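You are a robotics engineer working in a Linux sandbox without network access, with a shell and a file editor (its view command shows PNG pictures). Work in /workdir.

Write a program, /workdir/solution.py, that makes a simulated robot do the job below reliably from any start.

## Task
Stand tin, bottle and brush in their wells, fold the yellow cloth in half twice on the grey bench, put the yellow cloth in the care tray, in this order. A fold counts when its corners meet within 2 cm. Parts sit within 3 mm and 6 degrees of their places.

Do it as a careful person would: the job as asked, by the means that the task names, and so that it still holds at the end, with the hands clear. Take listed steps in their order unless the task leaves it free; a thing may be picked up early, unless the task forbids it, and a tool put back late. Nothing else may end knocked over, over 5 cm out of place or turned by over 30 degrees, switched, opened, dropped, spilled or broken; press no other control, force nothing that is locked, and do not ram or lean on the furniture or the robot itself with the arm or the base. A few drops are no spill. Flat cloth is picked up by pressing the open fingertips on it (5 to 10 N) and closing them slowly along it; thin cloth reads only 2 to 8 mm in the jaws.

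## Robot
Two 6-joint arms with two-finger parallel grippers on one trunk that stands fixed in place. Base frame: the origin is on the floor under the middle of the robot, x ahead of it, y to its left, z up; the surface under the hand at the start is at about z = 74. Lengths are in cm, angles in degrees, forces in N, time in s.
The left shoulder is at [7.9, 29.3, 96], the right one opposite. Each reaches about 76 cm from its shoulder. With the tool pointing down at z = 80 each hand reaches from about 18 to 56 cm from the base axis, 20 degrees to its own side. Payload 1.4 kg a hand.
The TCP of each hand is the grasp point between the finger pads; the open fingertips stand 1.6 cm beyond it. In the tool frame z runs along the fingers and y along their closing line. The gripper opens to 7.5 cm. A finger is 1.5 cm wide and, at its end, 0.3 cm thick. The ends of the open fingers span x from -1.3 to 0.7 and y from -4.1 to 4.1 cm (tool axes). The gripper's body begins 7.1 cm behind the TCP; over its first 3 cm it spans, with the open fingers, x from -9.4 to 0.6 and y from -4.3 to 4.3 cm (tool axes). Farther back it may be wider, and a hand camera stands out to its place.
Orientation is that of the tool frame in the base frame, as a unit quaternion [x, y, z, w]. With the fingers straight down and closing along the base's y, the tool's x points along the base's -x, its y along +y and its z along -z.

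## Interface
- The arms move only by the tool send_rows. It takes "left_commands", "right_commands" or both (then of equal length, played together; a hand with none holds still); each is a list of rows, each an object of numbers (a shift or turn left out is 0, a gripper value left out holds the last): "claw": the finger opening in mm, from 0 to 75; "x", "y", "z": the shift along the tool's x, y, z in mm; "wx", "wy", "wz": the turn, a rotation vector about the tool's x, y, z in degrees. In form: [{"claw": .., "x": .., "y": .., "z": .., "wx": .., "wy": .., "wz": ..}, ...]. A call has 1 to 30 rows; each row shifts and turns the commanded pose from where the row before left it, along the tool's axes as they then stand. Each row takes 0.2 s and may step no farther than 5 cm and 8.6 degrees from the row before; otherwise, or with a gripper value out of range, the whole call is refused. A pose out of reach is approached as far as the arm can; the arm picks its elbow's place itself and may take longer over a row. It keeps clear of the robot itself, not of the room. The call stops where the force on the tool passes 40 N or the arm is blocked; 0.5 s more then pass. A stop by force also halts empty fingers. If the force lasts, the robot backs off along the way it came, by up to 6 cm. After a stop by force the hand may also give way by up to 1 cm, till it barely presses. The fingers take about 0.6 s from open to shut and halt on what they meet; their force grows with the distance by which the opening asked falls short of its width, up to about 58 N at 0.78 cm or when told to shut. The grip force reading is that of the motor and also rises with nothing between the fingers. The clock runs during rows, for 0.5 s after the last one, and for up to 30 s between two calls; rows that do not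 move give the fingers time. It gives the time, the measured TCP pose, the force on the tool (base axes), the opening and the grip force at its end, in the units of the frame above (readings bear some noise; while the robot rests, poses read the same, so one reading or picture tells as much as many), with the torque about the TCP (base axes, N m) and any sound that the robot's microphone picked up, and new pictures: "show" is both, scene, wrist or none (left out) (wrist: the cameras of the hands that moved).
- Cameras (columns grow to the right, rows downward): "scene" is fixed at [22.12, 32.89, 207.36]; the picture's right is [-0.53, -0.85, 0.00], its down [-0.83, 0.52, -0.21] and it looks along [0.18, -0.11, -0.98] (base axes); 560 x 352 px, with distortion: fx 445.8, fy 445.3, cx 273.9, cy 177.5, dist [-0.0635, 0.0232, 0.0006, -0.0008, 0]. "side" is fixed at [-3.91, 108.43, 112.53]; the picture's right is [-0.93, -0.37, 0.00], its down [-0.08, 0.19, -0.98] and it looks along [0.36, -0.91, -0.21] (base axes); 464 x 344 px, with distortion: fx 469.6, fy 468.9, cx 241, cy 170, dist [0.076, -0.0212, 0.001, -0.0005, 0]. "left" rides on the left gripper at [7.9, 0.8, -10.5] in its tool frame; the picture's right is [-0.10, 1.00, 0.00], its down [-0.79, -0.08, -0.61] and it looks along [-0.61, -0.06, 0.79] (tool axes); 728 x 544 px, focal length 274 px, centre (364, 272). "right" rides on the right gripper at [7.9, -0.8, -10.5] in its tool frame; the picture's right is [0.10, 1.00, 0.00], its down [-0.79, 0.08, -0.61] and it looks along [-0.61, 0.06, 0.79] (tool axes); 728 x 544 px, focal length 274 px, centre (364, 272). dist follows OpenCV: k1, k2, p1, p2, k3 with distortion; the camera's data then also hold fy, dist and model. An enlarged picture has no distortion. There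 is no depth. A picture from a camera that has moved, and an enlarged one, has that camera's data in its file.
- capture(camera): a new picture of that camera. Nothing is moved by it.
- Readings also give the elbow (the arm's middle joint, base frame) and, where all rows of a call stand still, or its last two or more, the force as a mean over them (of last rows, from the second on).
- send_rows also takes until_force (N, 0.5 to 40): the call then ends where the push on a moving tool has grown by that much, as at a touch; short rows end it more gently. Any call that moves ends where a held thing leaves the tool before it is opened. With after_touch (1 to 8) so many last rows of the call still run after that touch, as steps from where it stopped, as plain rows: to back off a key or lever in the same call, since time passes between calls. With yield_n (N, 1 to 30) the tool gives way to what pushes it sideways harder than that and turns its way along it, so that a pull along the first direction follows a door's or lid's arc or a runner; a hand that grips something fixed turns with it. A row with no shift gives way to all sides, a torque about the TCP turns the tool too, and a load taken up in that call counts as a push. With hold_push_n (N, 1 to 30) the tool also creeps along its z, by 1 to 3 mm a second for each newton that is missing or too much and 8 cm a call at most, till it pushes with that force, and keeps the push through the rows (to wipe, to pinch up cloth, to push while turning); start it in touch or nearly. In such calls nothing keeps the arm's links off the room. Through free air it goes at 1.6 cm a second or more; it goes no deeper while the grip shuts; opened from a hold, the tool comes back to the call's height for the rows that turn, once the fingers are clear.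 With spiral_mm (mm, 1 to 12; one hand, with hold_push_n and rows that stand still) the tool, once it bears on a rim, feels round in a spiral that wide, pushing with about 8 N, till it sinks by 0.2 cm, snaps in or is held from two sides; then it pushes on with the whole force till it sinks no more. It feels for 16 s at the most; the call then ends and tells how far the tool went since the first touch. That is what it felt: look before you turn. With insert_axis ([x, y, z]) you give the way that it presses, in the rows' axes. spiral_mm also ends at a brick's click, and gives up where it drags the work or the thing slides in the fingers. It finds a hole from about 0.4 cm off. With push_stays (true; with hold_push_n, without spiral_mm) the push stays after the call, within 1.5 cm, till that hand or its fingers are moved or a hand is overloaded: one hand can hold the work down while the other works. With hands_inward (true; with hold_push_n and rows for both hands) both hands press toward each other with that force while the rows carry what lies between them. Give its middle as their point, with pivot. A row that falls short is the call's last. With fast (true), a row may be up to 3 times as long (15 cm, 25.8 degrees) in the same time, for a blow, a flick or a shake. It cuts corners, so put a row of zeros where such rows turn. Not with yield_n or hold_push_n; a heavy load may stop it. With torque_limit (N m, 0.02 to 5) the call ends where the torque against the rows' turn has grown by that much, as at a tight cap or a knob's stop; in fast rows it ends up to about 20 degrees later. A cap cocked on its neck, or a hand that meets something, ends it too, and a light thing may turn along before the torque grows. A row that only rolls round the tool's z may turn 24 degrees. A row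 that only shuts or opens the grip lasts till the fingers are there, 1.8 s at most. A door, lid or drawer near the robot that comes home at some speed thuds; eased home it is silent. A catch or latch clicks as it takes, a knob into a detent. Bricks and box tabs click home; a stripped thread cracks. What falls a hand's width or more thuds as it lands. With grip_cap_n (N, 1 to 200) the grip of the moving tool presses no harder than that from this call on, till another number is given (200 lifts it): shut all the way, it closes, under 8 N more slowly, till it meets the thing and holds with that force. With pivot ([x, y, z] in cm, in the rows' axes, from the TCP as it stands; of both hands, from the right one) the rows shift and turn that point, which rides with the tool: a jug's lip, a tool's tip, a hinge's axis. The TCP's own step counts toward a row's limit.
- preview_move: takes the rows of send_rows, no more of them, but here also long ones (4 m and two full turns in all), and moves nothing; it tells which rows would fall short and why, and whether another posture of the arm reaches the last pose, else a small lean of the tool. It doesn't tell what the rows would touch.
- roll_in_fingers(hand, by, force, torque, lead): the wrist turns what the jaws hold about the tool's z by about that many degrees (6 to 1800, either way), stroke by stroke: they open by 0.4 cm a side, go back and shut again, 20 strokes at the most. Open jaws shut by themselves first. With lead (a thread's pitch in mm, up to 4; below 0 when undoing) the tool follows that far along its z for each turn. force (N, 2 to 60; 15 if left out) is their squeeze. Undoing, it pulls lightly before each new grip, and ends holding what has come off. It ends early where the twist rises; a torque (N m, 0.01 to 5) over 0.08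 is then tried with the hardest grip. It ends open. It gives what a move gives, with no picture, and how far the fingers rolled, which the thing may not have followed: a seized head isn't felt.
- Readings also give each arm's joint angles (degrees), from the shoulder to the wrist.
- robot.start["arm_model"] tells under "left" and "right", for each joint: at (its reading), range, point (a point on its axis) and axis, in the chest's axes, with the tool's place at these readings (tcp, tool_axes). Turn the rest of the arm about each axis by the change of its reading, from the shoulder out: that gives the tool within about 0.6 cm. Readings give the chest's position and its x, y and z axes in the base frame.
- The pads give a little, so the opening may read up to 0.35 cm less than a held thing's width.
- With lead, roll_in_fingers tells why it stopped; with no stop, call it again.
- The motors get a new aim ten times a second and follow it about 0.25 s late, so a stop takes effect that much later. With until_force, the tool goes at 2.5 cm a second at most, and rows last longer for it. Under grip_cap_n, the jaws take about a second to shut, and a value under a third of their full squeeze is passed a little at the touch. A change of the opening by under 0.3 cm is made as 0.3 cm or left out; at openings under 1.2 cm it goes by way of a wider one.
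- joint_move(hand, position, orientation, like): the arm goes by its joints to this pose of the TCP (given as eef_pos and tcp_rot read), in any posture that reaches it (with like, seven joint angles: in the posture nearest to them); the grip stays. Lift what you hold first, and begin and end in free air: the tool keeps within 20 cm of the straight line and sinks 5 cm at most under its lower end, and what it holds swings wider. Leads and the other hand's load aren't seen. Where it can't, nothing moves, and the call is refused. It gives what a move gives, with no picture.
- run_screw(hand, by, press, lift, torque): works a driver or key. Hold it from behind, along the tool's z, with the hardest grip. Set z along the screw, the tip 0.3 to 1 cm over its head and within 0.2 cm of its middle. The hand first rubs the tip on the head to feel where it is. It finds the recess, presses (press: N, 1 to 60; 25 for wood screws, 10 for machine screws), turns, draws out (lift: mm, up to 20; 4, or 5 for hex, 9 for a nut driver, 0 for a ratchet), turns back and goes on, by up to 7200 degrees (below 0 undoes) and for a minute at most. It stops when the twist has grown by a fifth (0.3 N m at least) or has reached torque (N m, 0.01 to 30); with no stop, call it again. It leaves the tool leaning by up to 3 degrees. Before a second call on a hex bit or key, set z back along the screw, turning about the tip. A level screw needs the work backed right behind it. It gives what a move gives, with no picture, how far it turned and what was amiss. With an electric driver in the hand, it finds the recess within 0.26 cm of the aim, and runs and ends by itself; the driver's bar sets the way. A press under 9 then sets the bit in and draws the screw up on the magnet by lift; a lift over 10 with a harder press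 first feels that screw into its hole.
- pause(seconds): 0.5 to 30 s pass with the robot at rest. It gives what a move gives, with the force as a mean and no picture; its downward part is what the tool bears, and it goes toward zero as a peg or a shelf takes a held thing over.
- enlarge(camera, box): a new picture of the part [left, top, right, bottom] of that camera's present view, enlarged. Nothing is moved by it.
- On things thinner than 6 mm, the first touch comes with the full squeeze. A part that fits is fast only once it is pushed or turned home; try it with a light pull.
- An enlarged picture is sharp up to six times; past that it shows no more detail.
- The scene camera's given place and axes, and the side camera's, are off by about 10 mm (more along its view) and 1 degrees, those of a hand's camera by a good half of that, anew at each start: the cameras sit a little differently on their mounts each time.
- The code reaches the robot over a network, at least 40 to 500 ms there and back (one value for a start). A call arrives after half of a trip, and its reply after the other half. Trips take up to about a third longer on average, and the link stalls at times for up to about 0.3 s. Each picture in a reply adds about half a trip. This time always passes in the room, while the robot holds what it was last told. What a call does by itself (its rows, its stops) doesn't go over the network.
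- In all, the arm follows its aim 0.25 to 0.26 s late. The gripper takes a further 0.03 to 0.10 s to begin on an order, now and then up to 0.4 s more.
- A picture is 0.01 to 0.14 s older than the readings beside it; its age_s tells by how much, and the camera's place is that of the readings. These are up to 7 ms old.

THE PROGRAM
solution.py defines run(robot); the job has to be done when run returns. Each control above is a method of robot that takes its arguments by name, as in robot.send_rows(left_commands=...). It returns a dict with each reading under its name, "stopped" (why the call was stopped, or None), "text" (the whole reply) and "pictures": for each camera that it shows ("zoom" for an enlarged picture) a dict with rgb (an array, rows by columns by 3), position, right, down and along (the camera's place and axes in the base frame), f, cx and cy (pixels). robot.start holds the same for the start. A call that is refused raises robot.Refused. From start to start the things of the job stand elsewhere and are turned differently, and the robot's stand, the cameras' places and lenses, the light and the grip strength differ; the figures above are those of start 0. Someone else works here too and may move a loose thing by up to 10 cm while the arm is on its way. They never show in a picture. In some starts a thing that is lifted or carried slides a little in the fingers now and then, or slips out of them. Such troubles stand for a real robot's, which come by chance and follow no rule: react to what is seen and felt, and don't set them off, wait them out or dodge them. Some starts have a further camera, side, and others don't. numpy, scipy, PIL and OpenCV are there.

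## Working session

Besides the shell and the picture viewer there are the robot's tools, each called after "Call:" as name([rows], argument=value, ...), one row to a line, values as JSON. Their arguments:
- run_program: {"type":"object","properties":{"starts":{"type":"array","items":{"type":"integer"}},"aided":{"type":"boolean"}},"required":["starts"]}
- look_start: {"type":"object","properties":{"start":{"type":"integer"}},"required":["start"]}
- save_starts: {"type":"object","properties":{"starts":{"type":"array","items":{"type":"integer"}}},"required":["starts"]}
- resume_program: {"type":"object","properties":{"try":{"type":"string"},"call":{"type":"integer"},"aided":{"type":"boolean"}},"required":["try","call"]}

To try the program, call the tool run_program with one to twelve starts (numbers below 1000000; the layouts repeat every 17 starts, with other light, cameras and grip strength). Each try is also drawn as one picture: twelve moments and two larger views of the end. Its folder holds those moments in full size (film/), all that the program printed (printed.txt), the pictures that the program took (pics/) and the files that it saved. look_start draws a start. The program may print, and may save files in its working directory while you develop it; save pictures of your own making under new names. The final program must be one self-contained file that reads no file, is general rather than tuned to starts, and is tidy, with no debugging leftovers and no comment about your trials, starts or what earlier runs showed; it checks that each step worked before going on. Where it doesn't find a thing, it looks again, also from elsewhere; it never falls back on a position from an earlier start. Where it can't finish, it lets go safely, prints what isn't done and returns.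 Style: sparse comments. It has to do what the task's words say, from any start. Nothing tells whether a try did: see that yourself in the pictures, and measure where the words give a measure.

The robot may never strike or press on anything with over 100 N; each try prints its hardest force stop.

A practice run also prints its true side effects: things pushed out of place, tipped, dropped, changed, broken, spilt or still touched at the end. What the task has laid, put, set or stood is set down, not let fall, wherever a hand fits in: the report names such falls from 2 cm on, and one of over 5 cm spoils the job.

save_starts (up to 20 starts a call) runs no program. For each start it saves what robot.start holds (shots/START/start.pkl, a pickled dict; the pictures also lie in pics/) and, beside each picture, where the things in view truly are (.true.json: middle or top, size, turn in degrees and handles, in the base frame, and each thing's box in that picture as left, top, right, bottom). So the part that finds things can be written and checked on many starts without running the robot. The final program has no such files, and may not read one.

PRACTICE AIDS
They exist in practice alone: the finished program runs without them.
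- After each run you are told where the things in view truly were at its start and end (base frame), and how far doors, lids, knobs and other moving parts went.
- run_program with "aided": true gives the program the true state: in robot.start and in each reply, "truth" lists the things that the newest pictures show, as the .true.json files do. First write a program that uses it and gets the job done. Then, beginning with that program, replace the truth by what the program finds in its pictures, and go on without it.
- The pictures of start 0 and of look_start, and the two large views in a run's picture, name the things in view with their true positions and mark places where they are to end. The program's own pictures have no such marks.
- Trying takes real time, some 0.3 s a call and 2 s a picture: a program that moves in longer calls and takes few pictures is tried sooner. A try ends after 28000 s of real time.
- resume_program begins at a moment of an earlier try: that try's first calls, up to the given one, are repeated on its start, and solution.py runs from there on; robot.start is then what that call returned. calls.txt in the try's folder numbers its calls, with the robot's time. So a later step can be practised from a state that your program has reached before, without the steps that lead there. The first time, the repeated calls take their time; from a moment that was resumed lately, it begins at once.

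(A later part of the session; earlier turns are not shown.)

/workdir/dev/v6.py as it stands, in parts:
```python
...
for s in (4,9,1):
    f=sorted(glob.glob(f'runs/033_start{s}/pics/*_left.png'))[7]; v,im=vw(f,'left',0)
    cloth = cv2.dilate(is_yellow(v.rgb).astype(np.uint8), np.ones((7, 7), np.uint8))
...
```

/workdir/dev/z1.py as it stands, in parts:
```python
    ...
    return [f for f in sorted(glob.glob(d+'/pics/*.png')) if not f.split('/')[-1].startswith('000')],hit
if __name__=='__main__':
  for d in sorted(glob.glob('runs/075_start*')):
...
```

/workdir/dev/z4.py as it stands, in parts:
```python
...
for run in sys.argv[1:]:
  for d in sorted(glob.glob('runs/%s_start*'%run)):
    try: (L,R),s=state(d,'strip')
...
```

View /workdir/t1.png

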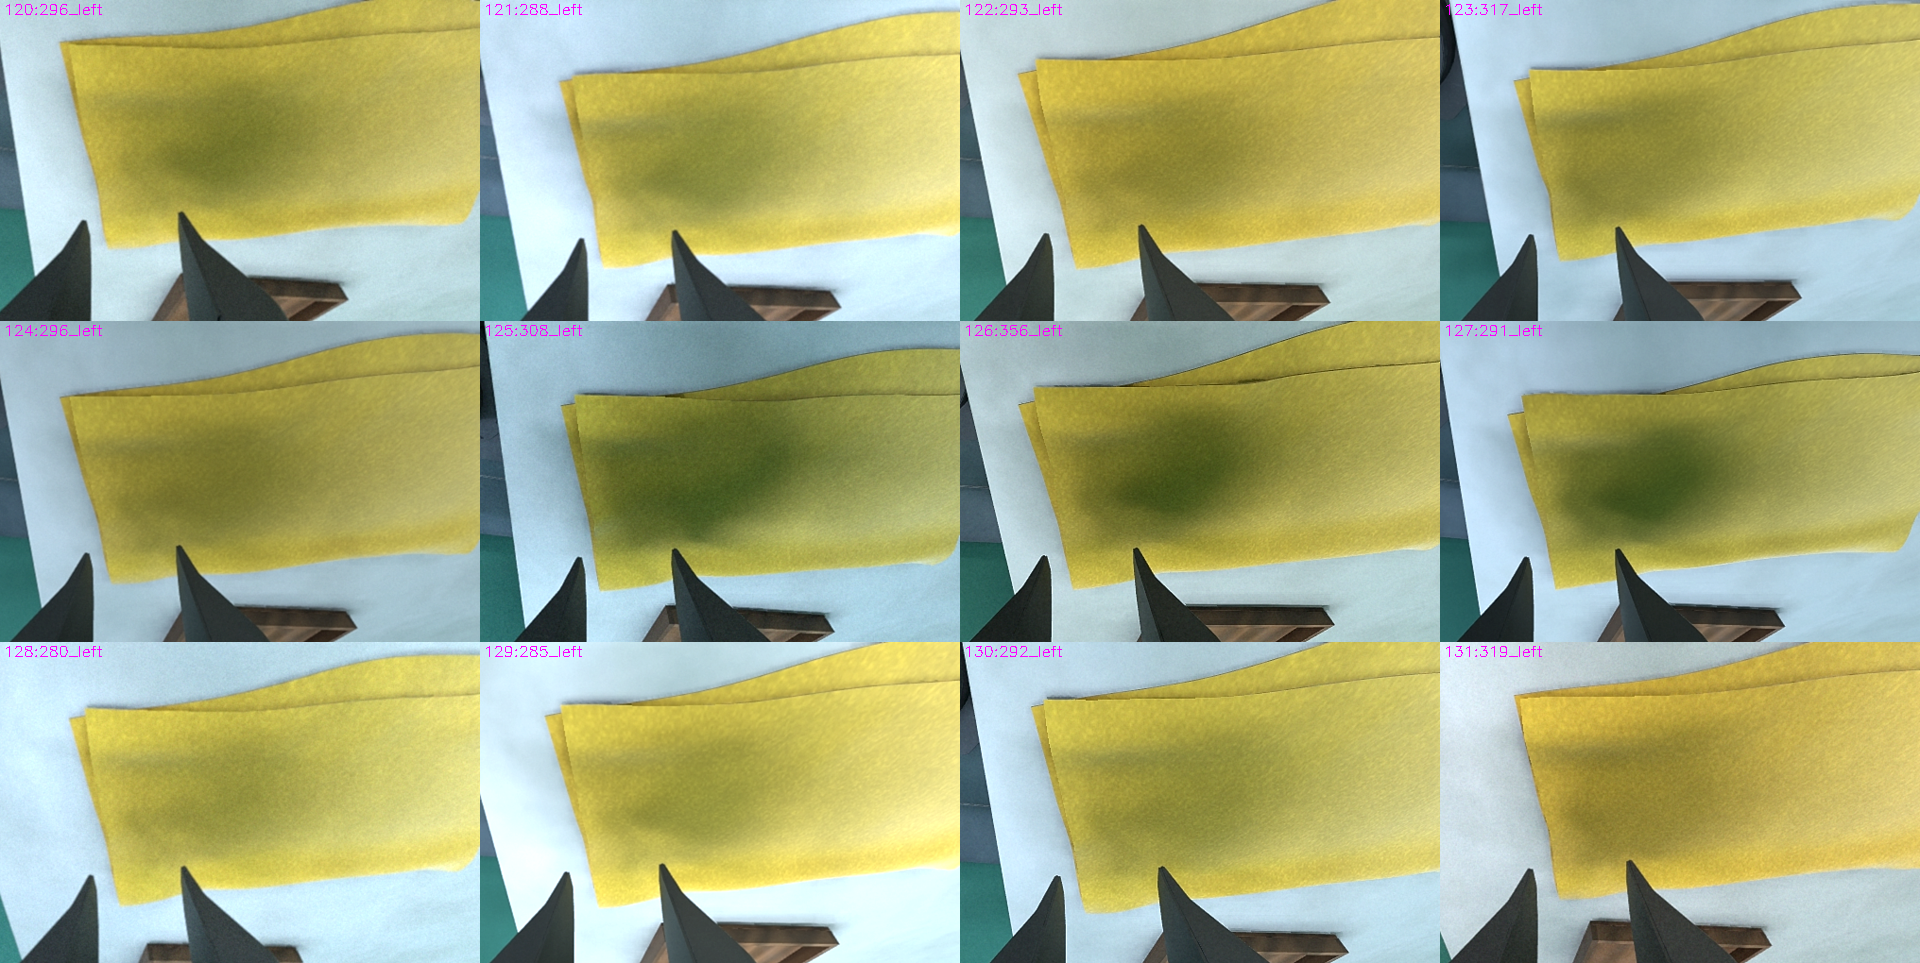

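View /workdir/t2.png

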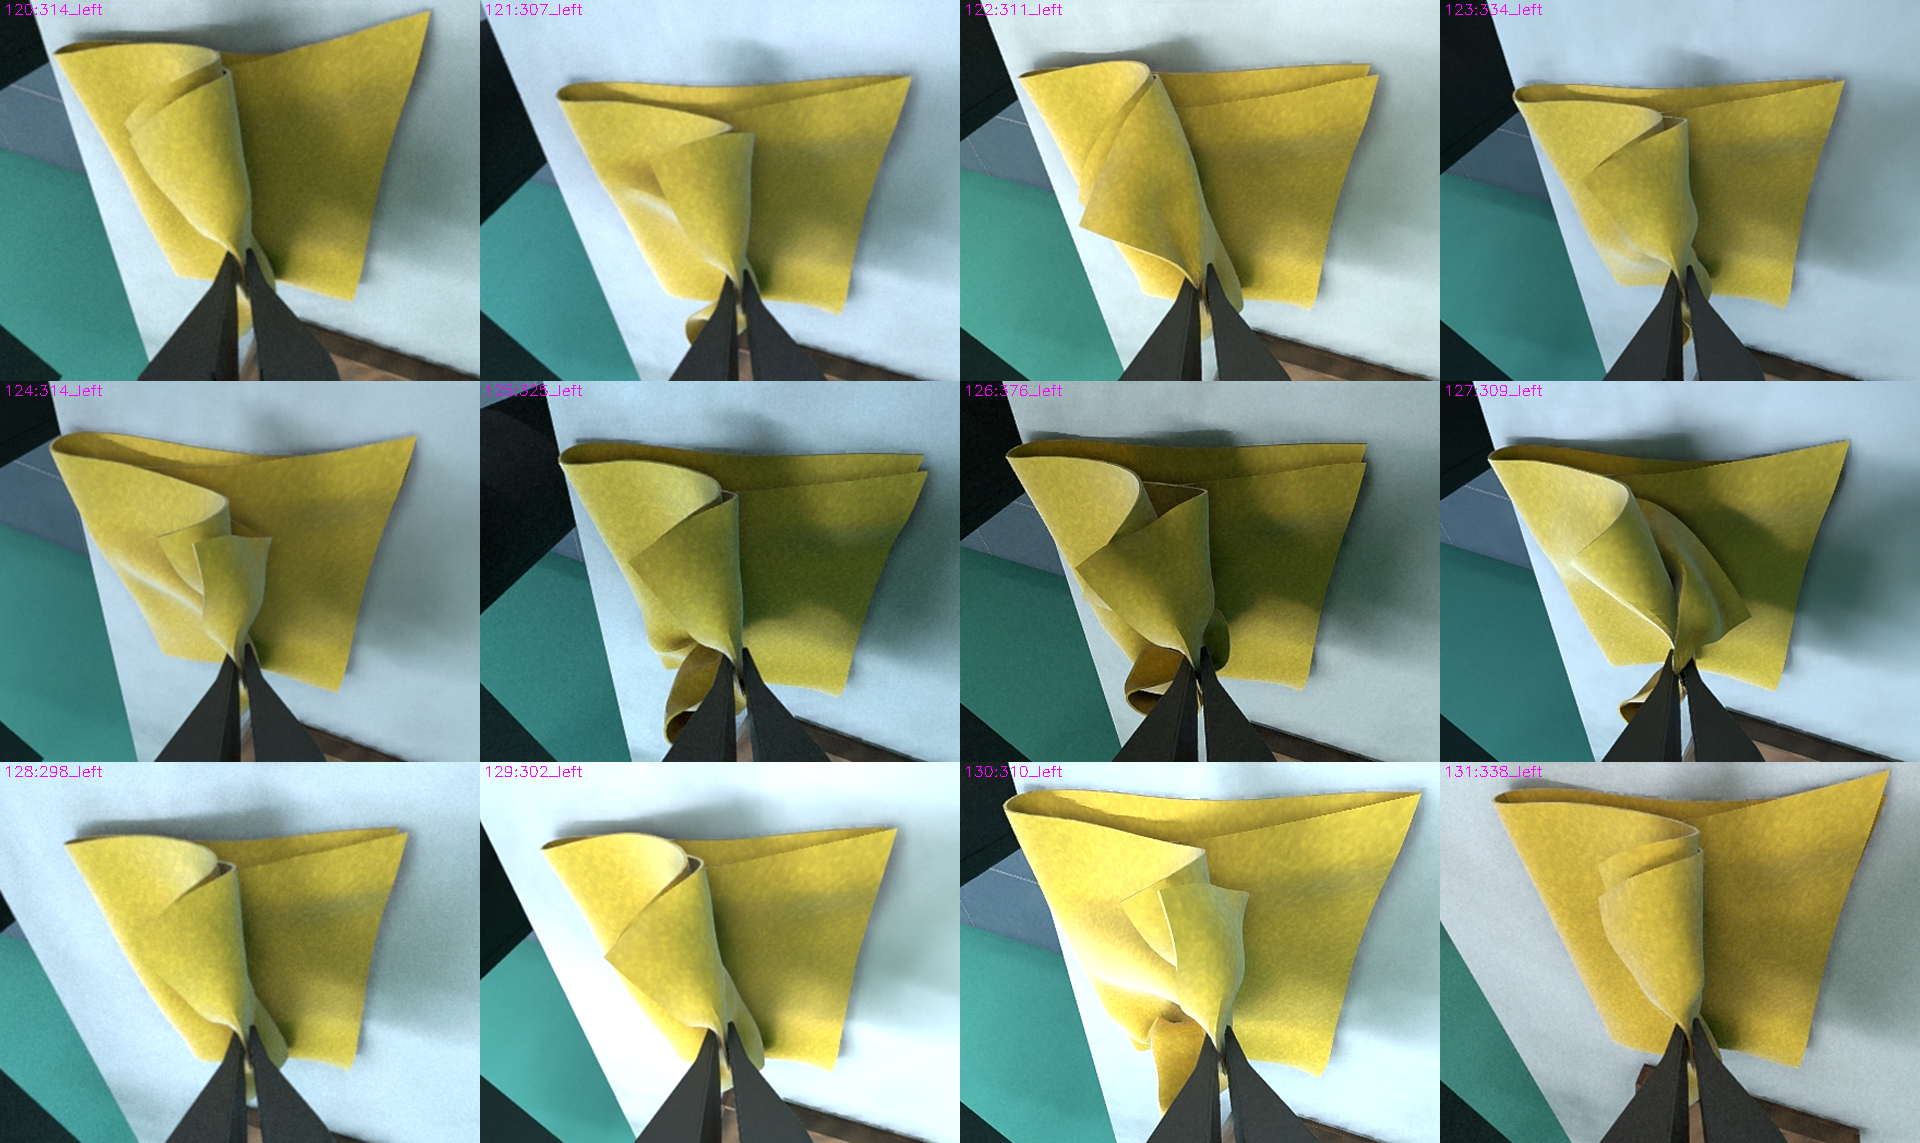

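View /workdir/t3.png

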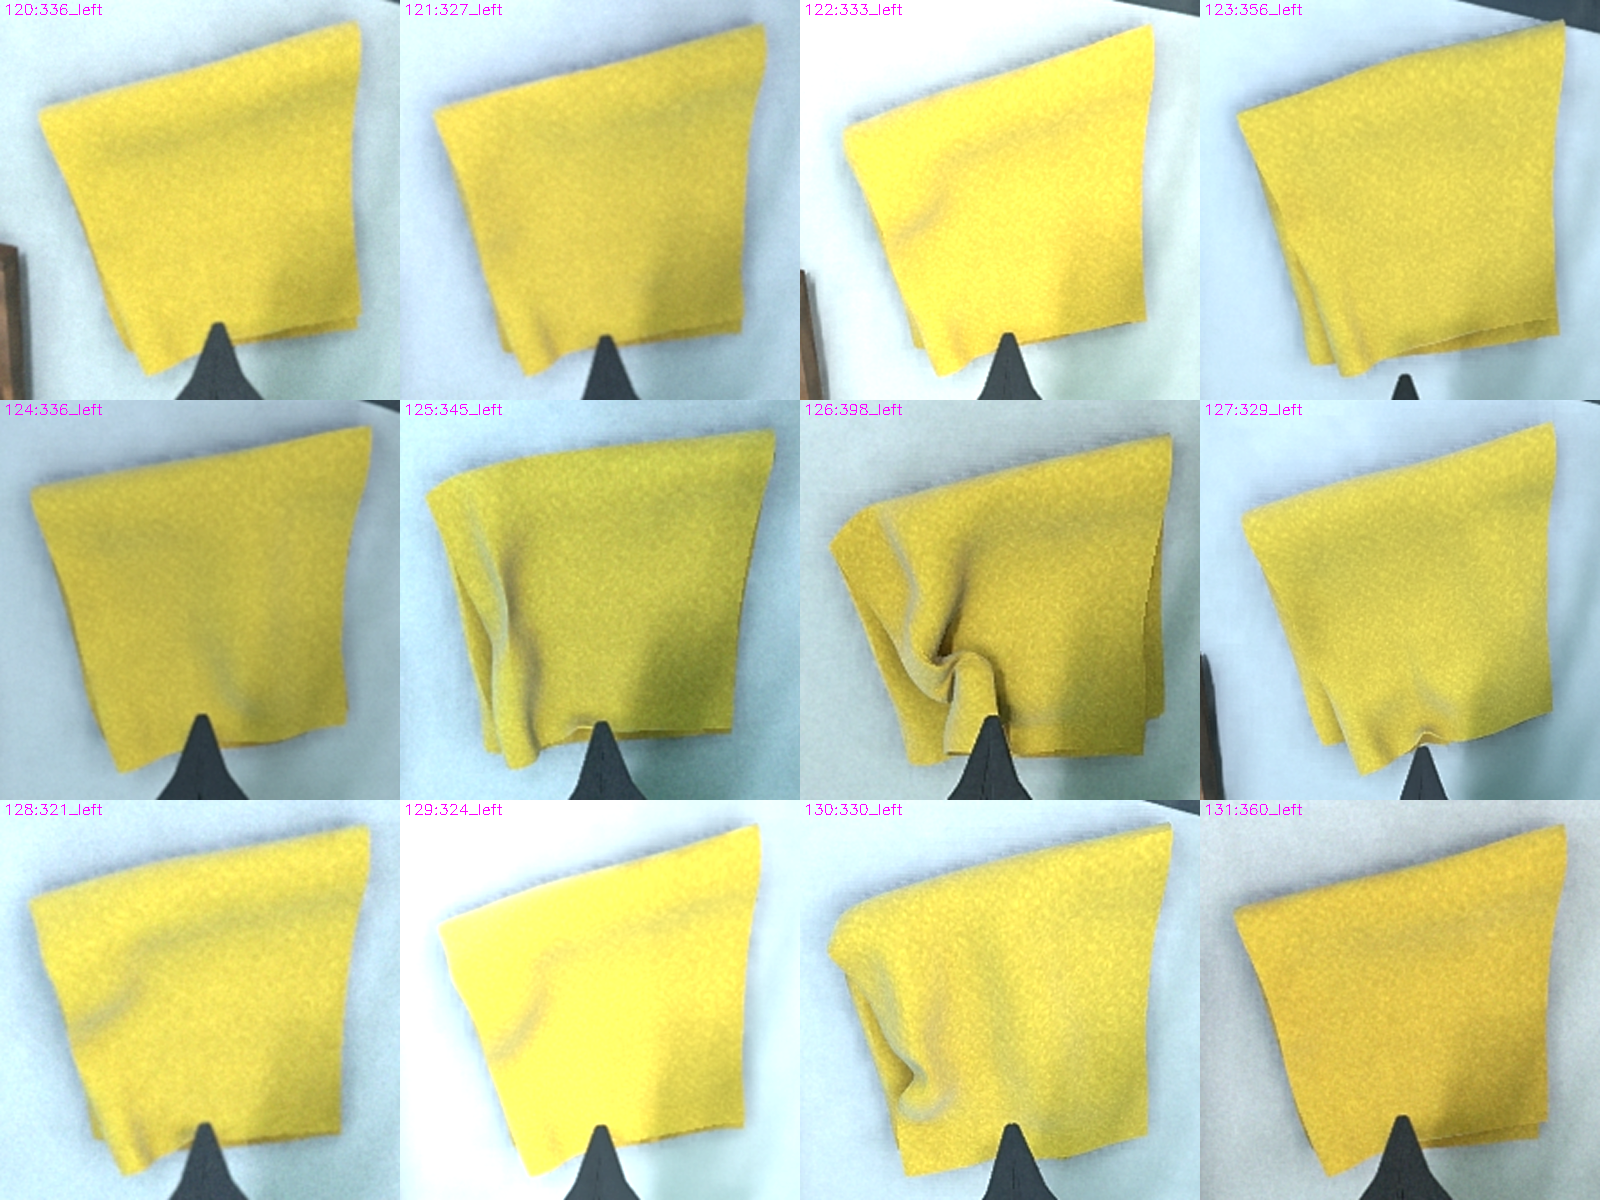

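```bash
cd /workdir; sed -n 255,300p runs/077_start127/calls.txt | cut -c1-260; cat dev/ksum.sh; cat dev/w2.py; cat dev/dbg.py
```

```text
255 359.2 s send_rows
256 360.9 s send_rows
257 362.2 s send_rows
258 363.5 s send_rows
259 364.8 s send_rows
260 366.0 s send_rows
261 367.9 s send_rows
262 369.6 s send_rows
263 371.1 s send_rows
264 373.4 s send_rows
265 378.3 s send_rows
266 380.8 s send_rows
267 381.0 s capture
268 384.0 s send_rows
269 384.2 s capture
270 386.8 s send_rows
271 388.1 s send_rows
272 390.2 s send_rows
273 392.6 s send_rows
274 396.7 s send_rows
275 398.6 s send_rows
276 400.0 s send_rows
277 401.3 s send_rows
278 402.6 s send_rows
279 404.3 s send_rows
280 405.6 s send_rows
281 406.9 s send_rows
282 410.1 s send_rows
283 412.8 s send_rows
284 414.5 s send_rows
285 416.0 s joint_move
286 417.1 s send_rows
287 419.0 s send_rows
288 419.1 s capture
289 420.6 s joint_move
290 421.7 s send_rows
291 423.8 s send_rows
292 425.2 s send_rows
293 426.5 s send_rows
294 428.2 s send_rows
295 429.5 s send_rows
296 430.8 s send_rows
297 432.1 s send_rows
298 433.4 s send_rows
299 434.6 s send_rows
300 435.9 s send_rows
#!/bin/bash
for d in $(ls -d runs/$1_start* | sort -t t -k3 -n); do echo "== ${d#*start} $(grep '^V ' $d/dbg.txt | sed 's/END_//g')"; grep -E "^(${2:-LAY_IN_TWO|OPENED|LAY_IN_FOUR|TAKE_TIP|IS_IN}|UNF|PRINT Not.*[a-z]\)\.)|Error" $d/dbg.txt | sed -E 's/[][(),{}:]//g; s/ True//; s/LAY_IN_//; s/IS_IN_//; s/TAKE_//' | tr -d "'" | cut -c1-150; done
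RIG = []
def r1(a): return np.round(np.asarray(a, float), 1).ravel().tolist()
def true_tray(rig):
    t = rig.robot.truth['care tray']; return TW(rig) @ flat(*t['top'][:2], t['yaw'] + 90) @ flat(0, -7.2, 0, 0)
def TC(shot=None):
    rig = RIG[0]; C = true_corners(rig)
    if shot: zoom(rig, shot if shot in rig.robot.start['pictures'] else 'scene', C.mean(0) * [1, 1, 0] + [0, 0, max(C[:, 2].mean(), 77)], 18); C = true_corners(rig)
    if not hasattr(rig, 'o'): rig.o = np.argsort([(bearing(c - C.mean(0)) - 90) % 360 for c in C])
    return C[rig.o]
def MID(): rig = RIG[0]; return apply(TW(rig), rig.robot.truth['yellow cloth']['centre'])
def wrapf(name, after=None, before=None):
    f = globals()[name]
    def g(*a, **k):
        try: b = before(*a) if before else None
        except Exception as e: b = None; LOG('wrapper', name, repr(e))
        r = f(*a, **k)
        try:
            if after: LOG(name.upper(), after(r, b, *a))
        except Exception as e: LOG('wrapper', name, repr(e))
        return r
    globals()[name] = g
def mx(C): return 'max %.1f' % max(norm(a - b) for a in C for b in C)
def stack(shot=None, d=None):
    C = TC(shot); d = bearing(C[[0, 3]].mean(0) - MID()) - 45 if d is None else d; M = turn([0, 0, -d])
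    return 'LT', r1(M @ (C[0] - C[3])), 'RT', r1(M @ (C[1] - C[3])), 'RB', r1(M @ (C[2] - C[3])), mx(C), 'dir %.0f' % d
def _cc(r, b, view, guess, *a):
    if r is None: return 'None'
    C = TC(); d = np.linalg.norm((C - r)[:, :2], axis=1); return [(int(i), r1((r - C[i])[:2]), r1(C[i, 2] - BENCH)) for i in np.argsort(d)[:2] if d[i] < 3]
wrapf('cloth_corner', _cc)
def g1(C): return 'L', r1(C[0] - C[3]), 'R', r1(C[1] - C[2])
wrapf('take_corners', lambda r, b, rig, c, *a: (r is not None, rig.left.opening, rig.right.opening))
wrapf('lay_in_two', lambda r, b, rig, *a: (r is not None, g1(TC('side'))))
wrapf('turn_strip', lambda r, b, rig, *a: (g1(TC('scene')), 'dir', round(bearing(TC()[3] - TC()[2]))))
def _end(r, b, rig, strip):
    TC('side'); M = turn([0, 0, -bearing(strip.far)]); return r is not None, rig.left.opening, 'pinch', None if r is None else (r1(M @ (tip_of(r) - b[1])), r1(M @ (tip_of(r) - b[2])))
wrapf('take_end', _end, lambda *a: TC())
def _over(r, b, rig, pose, strip, *a):
    s = stack('side'); return r is not None, s
wrapf('fold_over', _over)
def top(rig, middle, arm):
    view = rig.look(arm); u = view.pixels(np.array([middle]))[0]; u = np.clip(u, [160, 120], [568, 424]).astype(int)
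    rig.robot.enlarge(camera=arm.name, box=[int(u[0] - 160), int(u[1] - 120), int(u[0] + 160), int(u[1] + 120)])
def _fa(r, b, rig, *a):
    top(rig, r.middle, rig.left); save_state(rig, 'stack', stack=r.__dict__); return stack()
wrapf('fold_again', _fa, lambda rig, strip, place: save_state(rig, 'strip', strip=strip.__dict__, place=place))
wrapf('turn_stack', lambda r, b, rig, *a: stack('side'))
wrapf('take_tip', lambda r, b, rig, arm, *a: (r, arm.opening, stack('side')))
wrapf('find_tray_again', lambda r, b, rig: r1((rig.tray - true_tray(rig))[:2, 3]))
wrapf('is_in_tray', lambda r, b, rig: (top(rig, MID(), rig.right), bool(r), stack(), 'at', r1(apply(inverse(true_tray(rig)), MID())[:2] - CLOTH_BAY)))
KEYS = [(28.5, 45.5), (37, 31), (38.0, 37.8), (37, 33), (37.5, 35.1), (38, 27), (34, 36), (37, 25), (33, 30), (34.3, 29.8), (38, 41), (40, 28), (24.7, 28.8), (33, 44), (32, 34), (34, 38), (42, 27)]
def layout(robot):
    c = np.array([t for t in robot.start['truth'] if t['name'] == 'yellow cloth'][0]['own_corners'][0][:2])
    return int(np.argmin(np.linalg.norm(np.array(KEYS) - c, axis=1)))
_locate = locate_tray
def locate_tray(rig):
    _locate(rig); RIG.append(rig); TW(rig); TC(); rig.k = layout(rig.robot); rig.tray0 = true_tray(rig)
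    if 'VARY' in globals(): v = VARY(rig.k); globals().update(v); LOG('V', *['%s=%s' % i for i in v.items()])
_run = run
def print(*a): LOG('PRINT', *a)
@guarded
def run(robot):
    robot = Spy(robot); _run(robot)
    rig = RIG[0]; zoom(rig, 'scene', rig.tray[:3, 3], 28); LOG('END', stack(), 'tray', r1((true_tray(rig) - rig.tray0)[:2, 3]))
# ---- development aids
import pickle as _pk, time as _time, warnings as _w
_w.simplefilter('ignore')
np.set_printoptions(precision=2, suppress=True, linewidth=220)
_T0 = _time.time()
def LOG(*a):
    with open('dbg.txt', 'a') as f: f.write(' '.join(map(str, a)) + '\n')
class Spy:
    def __init__(s, robot):
        s.r = robot; s.start = robot.start; s.Refused = robot.Refused; s.n = 0; s.truth = {t['name']: t for t in robot.start.get('truth', [])}; s.clock = 0
    def __getattr__(s, name):
        def call(**kw):
            t = _time.time(); r = getattr(s.r, name)(**kw); s.n += 1; s.last = r
            for x in r.get('truth', []): s.truth[x['name']] = x
            rows = max([len(v) for k, v in kw.items() if k.endswith('commands')] + [0])
            if rows and not r.get('stopped') and r['clock'] - s.clock < 0.2 * rows + 0.4: LOG('SHORT', [l[:200] for l in r['text'].split('\n') if 'row' in l])
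            s.clock = r.get('clock', s.clock)
            hs = [h for h in ('left', 'right') if h + '_commands' in kw or kw.get('hand') == h]
            LOG('  #%d %s t=%.1f real=%.1f' % (s.n, name, s.clock, _time.time() - t), {k: (len(v) if k.endswith('commands') else v) for k, v in kw.items() if k not in ('position', 'orientation', 'like')},
                *['%s p=%s F=%s T=%s w=%.2f g=%.0f' % (h[0], r[h + '_eef_pos'], r[h + '_ft_force'], r[h + '_ft_torque'], r[h + '_grip_width'], r[h + '_gripper_force']) for h in hs], r.get('stopped') or '')
            return r
        return call
_add = Arm.add_sighting
def _add2(self, read, camera, fit, guess, pivot):
    e = self.as_true(read, self.errors) @ self.camera_on_tool
    tcp = self.as_true(read, self.errors)[:3, 3]
    LOG('sighting', self.name, len(self.sightings), 'hits', fit.hits, 'share %.2f' % fit.share, 'predicted miss', change_of(tcp, camera @ inverse(e)))
    _add(self, read, camera, fit, guess, pivot)
Arm.add_sighting = _add2
def TW(rig):
    if not hasattr(rig, 'TW'):
        O = np.array(rig.robot.truth['care tray']['top']) + [0, -7.2, -0.6]
        rig.TW = rig.tray @ inverse(flat(O[0], O[1]))
    return rig.TW
def true_corners(rig):
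    return apply(TW(rig), rig.robot.truth['yellow cloth']['own_corners'])
def zoom(rig, cam, P, half):
    P = apply(inverse(TW(rig)), P)
    if cam not in rig.robot.start['pictures']: return
    p = rig.robot.start['pictures'][cam]; q = np.array([p['right'], p['down'], p['along']]) @ (np.array(P) - p['position'])
    u = q[:2] / q[2] * p['f'] + [p['cx'], p['cy']]; H, W = p['rgb'].shape[:2]; a = half * p['f'] / q[2]; c = a * H / W
    u = np.clip(u, [a, c], [W - a, H - c])
    return rig.robot.enlarge(camera=cam, box=[int(u[0] - a), int(u[1] - c), int(u[0] + a), int(u[1] + c)])
def tips(arm):
    return apply(arm.pose, [[0.1, s * (arm.opening / 2 + 0.15), 1.6] for s in (-1, 1)])
def setup(robot, arms='rl'):
    robot = Spy(robot); rig = Rig(robot)
    locate_tray(rig)
    if robot.truth: TW(rig)
    park(rig, rig.left)
    for arm in (rig.right, rig.left):
        if arm.name[0] in arms: survey(rig, arm)
        if arm is rig.right: park(rig, arm)
    return rig
def guarded(f):
    def run(robot):
        import traceback
        try: f(robot)
        except Unfinished as why: LOG('UNFINISHED', why)
        except Exception: LOG('UNFINISHED crash', traceback.format_exc())
    return run
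def save_state(rig, name, **extra):
    import zlib, base64
    d = dict(arms=[dict(a.__dict__) for a in rig.arms], rig={k: v for k, v in rig.__dict__.items() if k not in ('robot', 'arms', 'left', 'right', 'overhead', 'parts')}, extra=extra, truth=rig.robot.truth,
             overhead=(dict(rig.overhead[0], rgb=np.zeros_like(rig.overhead[0]['rgb'])), rig.overhead[1]), cams={c: dict(p, rgb=np.zeros_like(p['rgb'])) for c, p in rig.robot.start['pictures'].items()})
    open(name + '.state', 'w').write(base64.b64encode(zlib.compress(_pk.dumps(d))).decode())
    LOG('STATE', name, 'call', rig.robot.n, 'clock', rig.robot.clock, 'at', rig.left.read[:3, 3])
def load_state(robot):
    import zlib, base64
    now = np.r_[robot.start['left_eef_pos'], robot.start['right_eef_pos']]
    d = min((_pk.loads(zlib.decompress(base64.b64decode(s))) for s in STATES), key=lambda d: norm(np.r_[d['arms'][0]['read'][:3, 3], d['arms'][1]['read'][:3, 3]] - now))
    rig = Rig.__new__(Rig); rig.__dict__.update(d['rig']); rig.robot = Spy(robot); rig.robot.start = dict(robot.start, pictures=d['cams']); rig.overhead = d['overhead']
    rig.robot.truth = {**d['truth'], **rig.robot.truth}
    rig.arms = rig.left, rig.right = Arm.__new__(Arm), Arm.__new__(Arm)
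    for a, v in zip(rig.arms, d['arms']): a.__dict__.update(v)
    LOG('resumed, off by', np.r_[rig.left.read[:3, 3], rig.right.read[:3, 3]] - now)
    rig.parts = make_parts(); rig.note(robot.start)
    return rig, d['extra']
```

```bash
cd /workdir; cat > dev/tl.py <<'E'
import sys,cv2,numpy as np,glob
def tile(fs,box,name,c=4,W=480):
    ims=[]
    for g in fs:
        im=cv2.imread(g)[box[1]:box[3],box[0]:box[2]]; im=cv2.resize(im,(W,int(W*im.shape[0]/im.shape[1])),interpolation=cv2.INTER_CUBIC); im=np.clip(im*1.15,0,255).astype(np.uint8)
        cv2.putText(im,g.split('/')[1][:3]+'_'+g.split('/')[1].split('start')[-1]+':'+g.split('/')[-1][:-4],(3,14),0,0.5,(255,0,255),1); ims.append(im)
    ims+=[ims[0]*0]*(-len(ims)%c)
    cv2.imwrite(name,np.vstack([np.hstack(ims[i:i+c]) for i in range(0,len(ims),c)]))
if __name__=='__main__':
    k=int(sys.argv[1]); fs=[]
    for r in sys.argv[4:]:
        for d in sorted(glob.glob('runs/%s_start*'%r)):
            fs.append(sorted(glob.glob(d+'/pics/*_left.png'))[k])
    tile(fs,(140,0,580,370),'t.png',int(sys.argv[2]),int(sys.argv[3]))
E
python3 dev/tl.py -2 6 320 075 076
```

```text
(no output)
```

View /workdir/t.png

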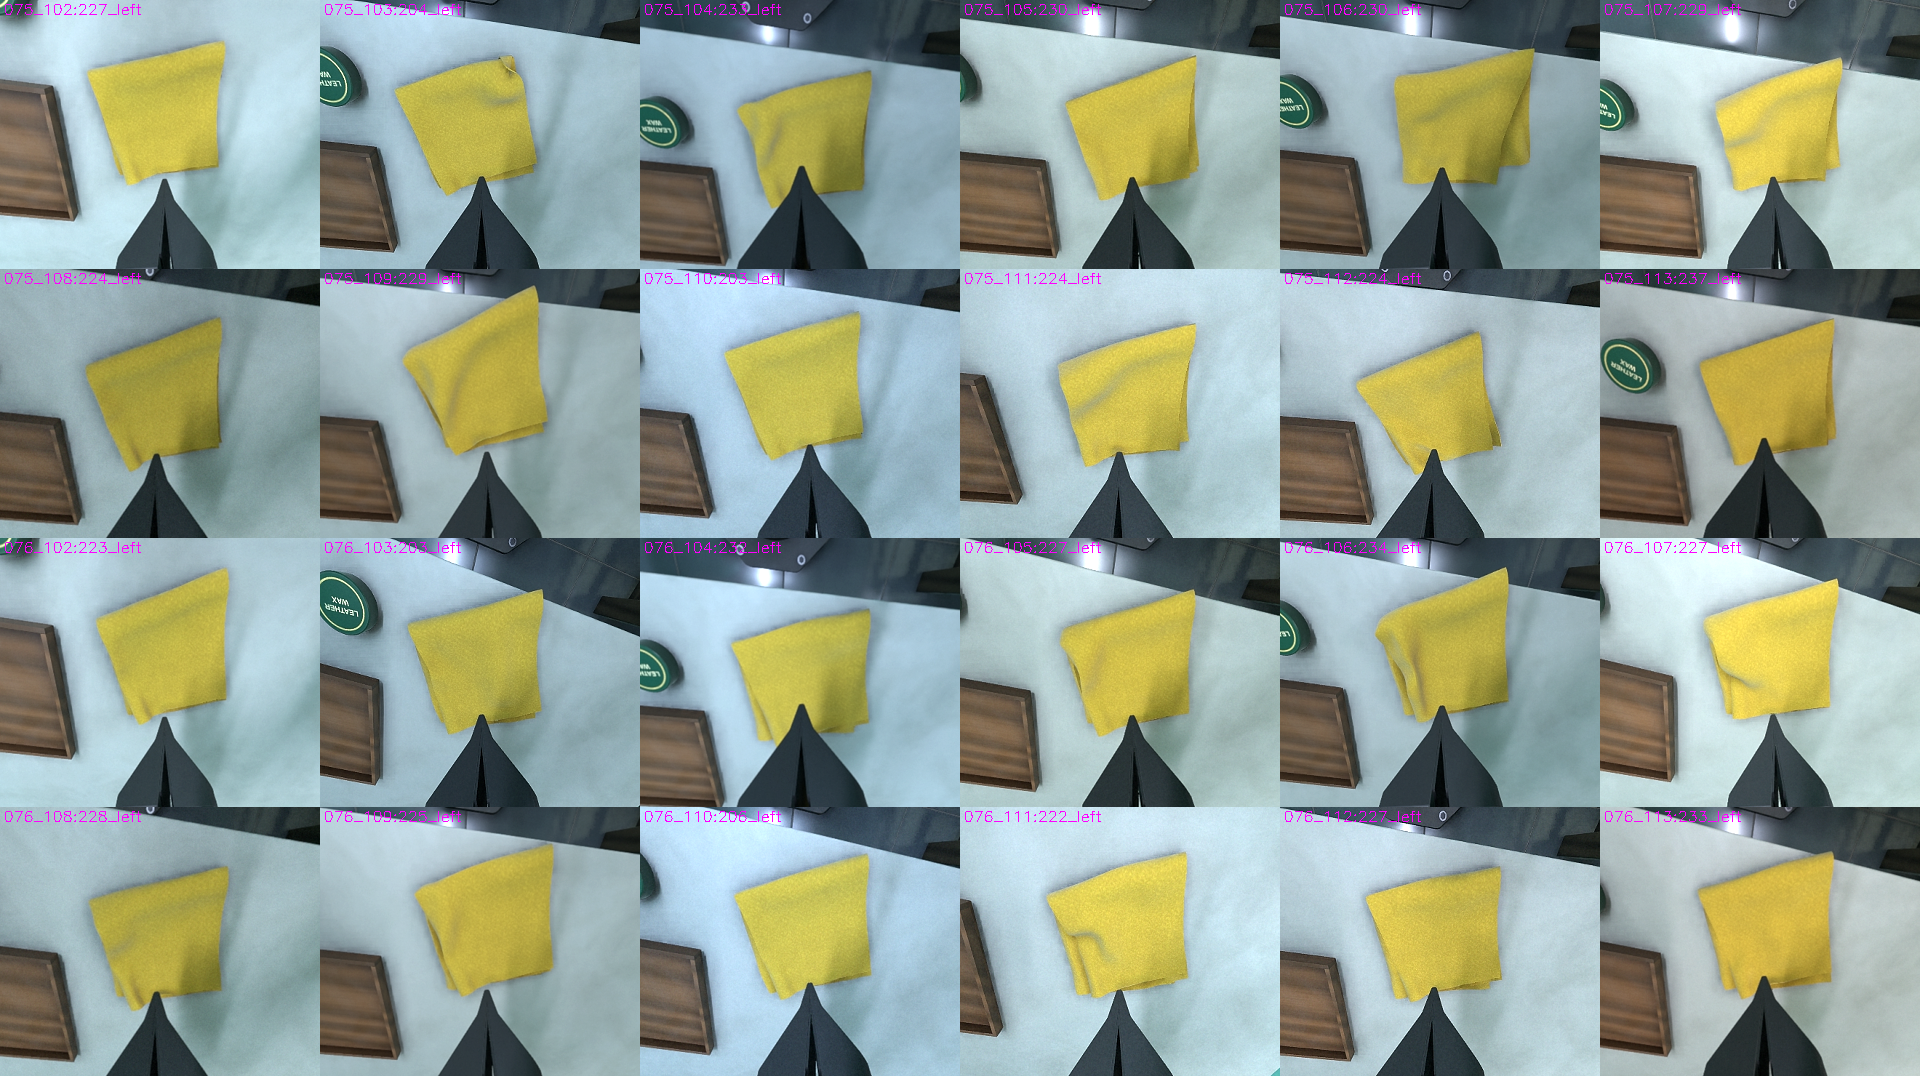

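```bash
cd /workdir; python3 dev/tl.py -3 6 320 075 076; dev/ksum.sh 076 "TAKE_END|FOLD_OVER|FOLD_AGAIN|IS_IN"; dev/ksum.sh 075 "TAKE_END|FOLD_AGAIN"
```

```text
== 102 
END 0.56 pinch 3.2 -7.6 0.1 4.0 -7.3 0.2
FOLD_OVER LT 0.3 0.1 0.2 RT 0.7 0.4 0.5 RB 0.0 0.4 1.2 max 1.3 dir 16
FOLD_AGAIN LT 0.3 0.1 0.2 RT 0.5 0.5 0.5 RB 0.0 0.4 0.8 max 0.9 dir 20
TRAY None LT -0.0 -0.2 0.2 RT -1.1 -0.3 0.7 RB -1.3 -0.2 0.9 max 1.6 dir 73 at 1.0 0.7
== 103 
END 0.38 pinch 3.1 -7.6 -0.2 3.7 -7.8 0.0
FOLD_OVER LT -0.2 1.2 0.0 RT 1.4 0.4 0.9 RB 0.4 1.4 0.7 max 2.0 dir 24
FOLD_AGAIN LT -0.3 1.2 0.1 RT 1.4 0.4 0.8 RB 0.3 1.4 0.8 max 1.9 dir 29
TRAY None LT 0.1 0.4 1.0 RT 1.5 -0.8 1.0 RB -0.2 -0.3 0.9 max 2.0 dir 101 at -1.3 -0.9
== 104 
END 0.29 pinch 3.0 -7.8 -0.1 4.0 -7.5 -0.1
FOLD_OVER LT 0.8 0.0 0.0 RT -0.8 1.9 0.1 RB -1.7 1.6 0.4 max 3.0 dir 7
FOLD_AGAIN LT 0.7 -0.0 0.0 RT -0.9 2.0 0.2 RB -1.8 1.6 0.4 max 3.0 dir 8
TRAY None LT 0.6 -0.6 0.1 RT -1.1 0.7 1.0 RB -2.4 0.3 0.9 max 3.2 dir 79 at -0.0 -0.5
== 105 
END 0.4 pinch 3.3 -7.7 -0.0 3.8 -7.7 0.2
FOLD_OVER LT -0.1 0.1 0.1 RT 0.9 0.7 0.6 RB 0.6 0.6 0.8 max 1.2 dir 19
FOLD_AGAIN LT -0.1 0.3 0.1 RT 0.9 0.7 0.5 RB 0.5 0.7 0.7 max 1.2 dir 23
TRAY None LT -0.0 -0.1 0.2 RT 0.4 -0.9 0.8 RB -0.3 -1.0 0.9 max 1.3 dir 100 at -0.2 0.2
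== 106 
END 0.44 pinch 3.1 -8.6 -0.3 4.1 -7.9 -0.3
FOLD_OVER LT 0.4 -0.0 0.0 RT 1.1 0.8 0.6 RB 0.5 0.7 1.0 max 1.5 dir 18
FOLD_AGAIN LT 0.5 -0.1 0.1 RT 1.1 0.8 0.5 RB 0.6 0.7 0.7 max 1.4 dir 22
TRAY None LT 0.0 -0.3 0.1 RT -0.0 0.1 0.7 RB -0.2 -0.1 0.9 max 0.9 dir 88 at -0.1 0.3
== 107 
END 0.51 pinch 2.9 -7.9 0.2 3.5 -7.6 0.3
FOLD_OVER LT 0.0 0.0 0.2 RT 0.9 0.9 1.3 RB 0.4 0.8 1.9 max 2.1 dir 20
FOLD_AGAIN LT 0.0 0.0 0.2 RT 0.8 0.8 1.0 RB 0.5 0.9 1.2 max 1.6 dir 23
TRAY None LT 0.1 -0.1 0.1 RT 0.1 0.3 0.8 RB -0.3 0.3 1.0 max 1.1 dir 89 at -0.5 0.4
== 108 
END 0.43 pinch 3.0 -8.1 -0.3 3.8 -7.6 -0.3
FOLD_OVER LT 0.2 0.0 0.1 RT 1.1 0.8 0.8 RB 0.7 0.2 0.9 max 1.6 dir 14
FOLD_AGAIN LT 0.2 0.1 0.1 RT 1.1 0.9 0.6 RB 0.6 0.3 0.8 max 1.6 dir 16
TRAY None LT 0.3 0.1 0.2 RT 1.2 0.5 1.0 RB 0.0 0.0 0.9 max 1.6 dir 96 at 0.2 -0.9
== 109 
END 0.42 pinch 3.2 -7.7 -0.1 4.1 -7.4 0.0
FOLD_OVER LT 0.2 -0.5 0.1 RT -0.4 0.7 1.0 RB -1.1 1.0 1.6 max 2.5 dir 15
FOLD_AGAIN LT 0.2 -0.4 0.1 RT -0.4 0.8 0.6 RB -0.8 1.2 0.8 max 2.0 dir 17
TRAY None LT 0.2 -0.9 0.1 RT -0.5 -0.8 0.9 RB -1.3 -0.9 1.0 max 1.9 dir 97 at -0.5 1.1
== 110 
END 0.4 pinch 3.6 -7.8 -0.3 3.8 -7.6 -0.1
FOLD_OVER LT -0.3 1.2 0.0 RT -0.4 1.9 0.9 RB -1.3 1.7 1.2 max 2.5 dir 15
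FOLD_AGAIN LT -0.3 1.3 0.0 RT -0.4 1.9 0.6 RB -1.3 1.7 0.7 max 2.3 dir 19
TRAY None LT -0.4 0.4 0.2 RT -0.7 1.0 0.9 RB -1.6 0.7 0.9 max 1.9 dir 77 at 1.4 0.5
== 111 
END 0.42 pinch 3.1 -7.9 -0.1 4.0 -7.4 -0.1
FOLD_OVER LT 0.4 0.1 0.1 RT -0.3 2.0 0.2 RB -1.4 1.5 0.9 max 2.5 dir 13
FOLD_AGAIN LT 0.5 0.2 0.1 RT -0.2 2.0 0.2 RB -1.3 1.5 0.6 max 2.3 dir 17
TRAY None LT 0.6 0.0 0.2 RT -0.4 1.5 0.7 RB -1.8 1.1 0.9 max 2.7 dir 87 at -0.7 -0.2
== 112 
END 0.58 pinch 3.3 -7.6 -0.0 4.2 -7.2 -0.0
FOLD_OVER LT 0.1 0.3 0.1 RT -1.5 1.8 0.6 RB -2.1 1.6 1.1 max 2.9 dir 9
FOLD_AGAIN LT 0.2 0.4 0.1 RT -1.5 1.9 0.5 RB -2.1 1.5 0.7 max 2.6 dir 12
TRAY None LT 0.4 0.1 0.2 RT -1.1 0.5 1.3 RB -1.9 0.1 1.1 max 2.5 dir 82 at 0.1 -0.6
== 113 
END 0.4 pinch 3.6 -8.2 -0.3 4.2 -8.0 -0.2
FOLD_OVER LT 0.3 0.7 0.1 RT 0.5 1.8 1.2 RB -1.1 1.7 1.5 max 2.5 dir 14
FOLD_AGAIN LT 0.2 0.8 0.1 RT 0.5 1.9 1.1 RB -1.0 1.9 0.9 max 2.3 dir 18
TRAY None LT 0.3 0.2 0.4 RT -0.0 0.9 1.4 RB -1.9 0.5 0.9 max 2.2 dir 82 at 1.4 -0.0
== 102 
END 0.4 pinch 3.5 -7.8 -0.3 4.1 -7.5 -0.2
FOLD_AGAIN LT 0.1 0.8 0.1 RT 0.5 1.1 0.6 RB -0.1 0.8 0.8 max 1.4 dir 13
PRINT Not done put the cloth in the tray the cloth does not lie within the tray.
== 103 
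END 0.38 pinch 3.2 -7.2 -0.2 3.4 -7.7 -0.0
FOLD_AGAIN LT -0.2 4.0 0.0 RT 0.8 3.8 0.5 RB -0.9 4.2 0.7 max 4.3 dir 15
== 104 
END 0.55 pinch 2.9 -8.0 -0.0 3.8 -7.5 -0.0
FOLD_AGAIN LT 0.4 -0.2 0.1 RT 0.2 -0.5 1.0 RB -0.2 -0.9 1.0 max 1.3 dir 16
== 105 
END 0.5 pinch 2.6 -8.1 0.2 3.9 -7.5 0.2
FOLD_AGAIN LT 0.8 -0.3 0.1 RT 1.3 -1.9 0.5 RB 1.0 -1.7 0.8 max 2.3 dir 26
PRINT Not done put the cloth in the tray the cloth does not lie within the tray.
== 106 
END 0.34 pinch 3.2 -8.2 0.2 4.1 -7.7 0.2
FOLD_AGAIN LT 0.5 -0.2 0.1 RT 2.4 -5.6 0.6 RB 1.6 -6.3 0.4 max 6.5 dir 29
PRINT Not done put the cloth in the tray the cloth does not lie within the tray.
== 107 
END 0.38 pinch 2.6 -8.4 -0.0 3.5 -7.8 -0.0
FOLD_AGAIN LT 0.4 0.1 0.2 RT 2.0 -2.6 0.8 RB 1.0 -2.9 0.8 max 3.3 dir 26
PRINT Not done put the cloth in the tray the cloth does not lie within the tray.
== 108 
END 0.4 pinch 3.1 -7.8 -0.1 3.8 -7.5 -0.1
FOLD_AGAIN LT 0.2 0.2 0.2 RT 0.6 -0.3 0.7 RB 0.0 -0.4 0.9 max 1.0 dir 21
== 109 
END 0.36 pinch 4.2 -6.6 -0.1 4.6 -7.1 0.1
FOLD_AGAIN LT -0.3 -0.3 0.2 RT 1.2 -0.2 1.1 RB -0.3 0.6 0.9 max 1.8 dir 25
== 110 
END 0.53 pinch 4.2 -6.9 -0.2 4.2 -7.4 -0.0
FOLD_AGAIN LT -0.3 1.2 0.1 RT -0.0 0.9 0.8 RB -1.1 1.2 0.9 max 1.8 dir 18
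== 111 
END 0.55 pinch 2.8 -7.8 -0.1 3.7 -7.3 -0.1
FOLD_AGAIN LT 0.3 0.3 0.1 RT 1.2 -1.3 0.8 RB 0.8 -1.7 0.9 max 2.2 dir 21
== 112 
END 0.31 pinch 3.0 -7.1 0.0 3.7 -6.1 0.0
FOLD_AGAIN LT 0.3 1.5 0.0 RT 1.2 1.2 1.1 RB 1.3 -0.1 1.1 max 2.2 dir 27
== 113 
END 0.52 pinch 3.1 -7.8 0.3 4.3 -7.4 0.3
FOLD_AGAIN LT 0.6 -0.1 0.0 RT 0.9 -1.5 0.8 RB 0.7 -1.8 1.2 max 2.3 dir 26
PRINT Not done put the cloth in the tray the cloth does not lie within the tray.
```

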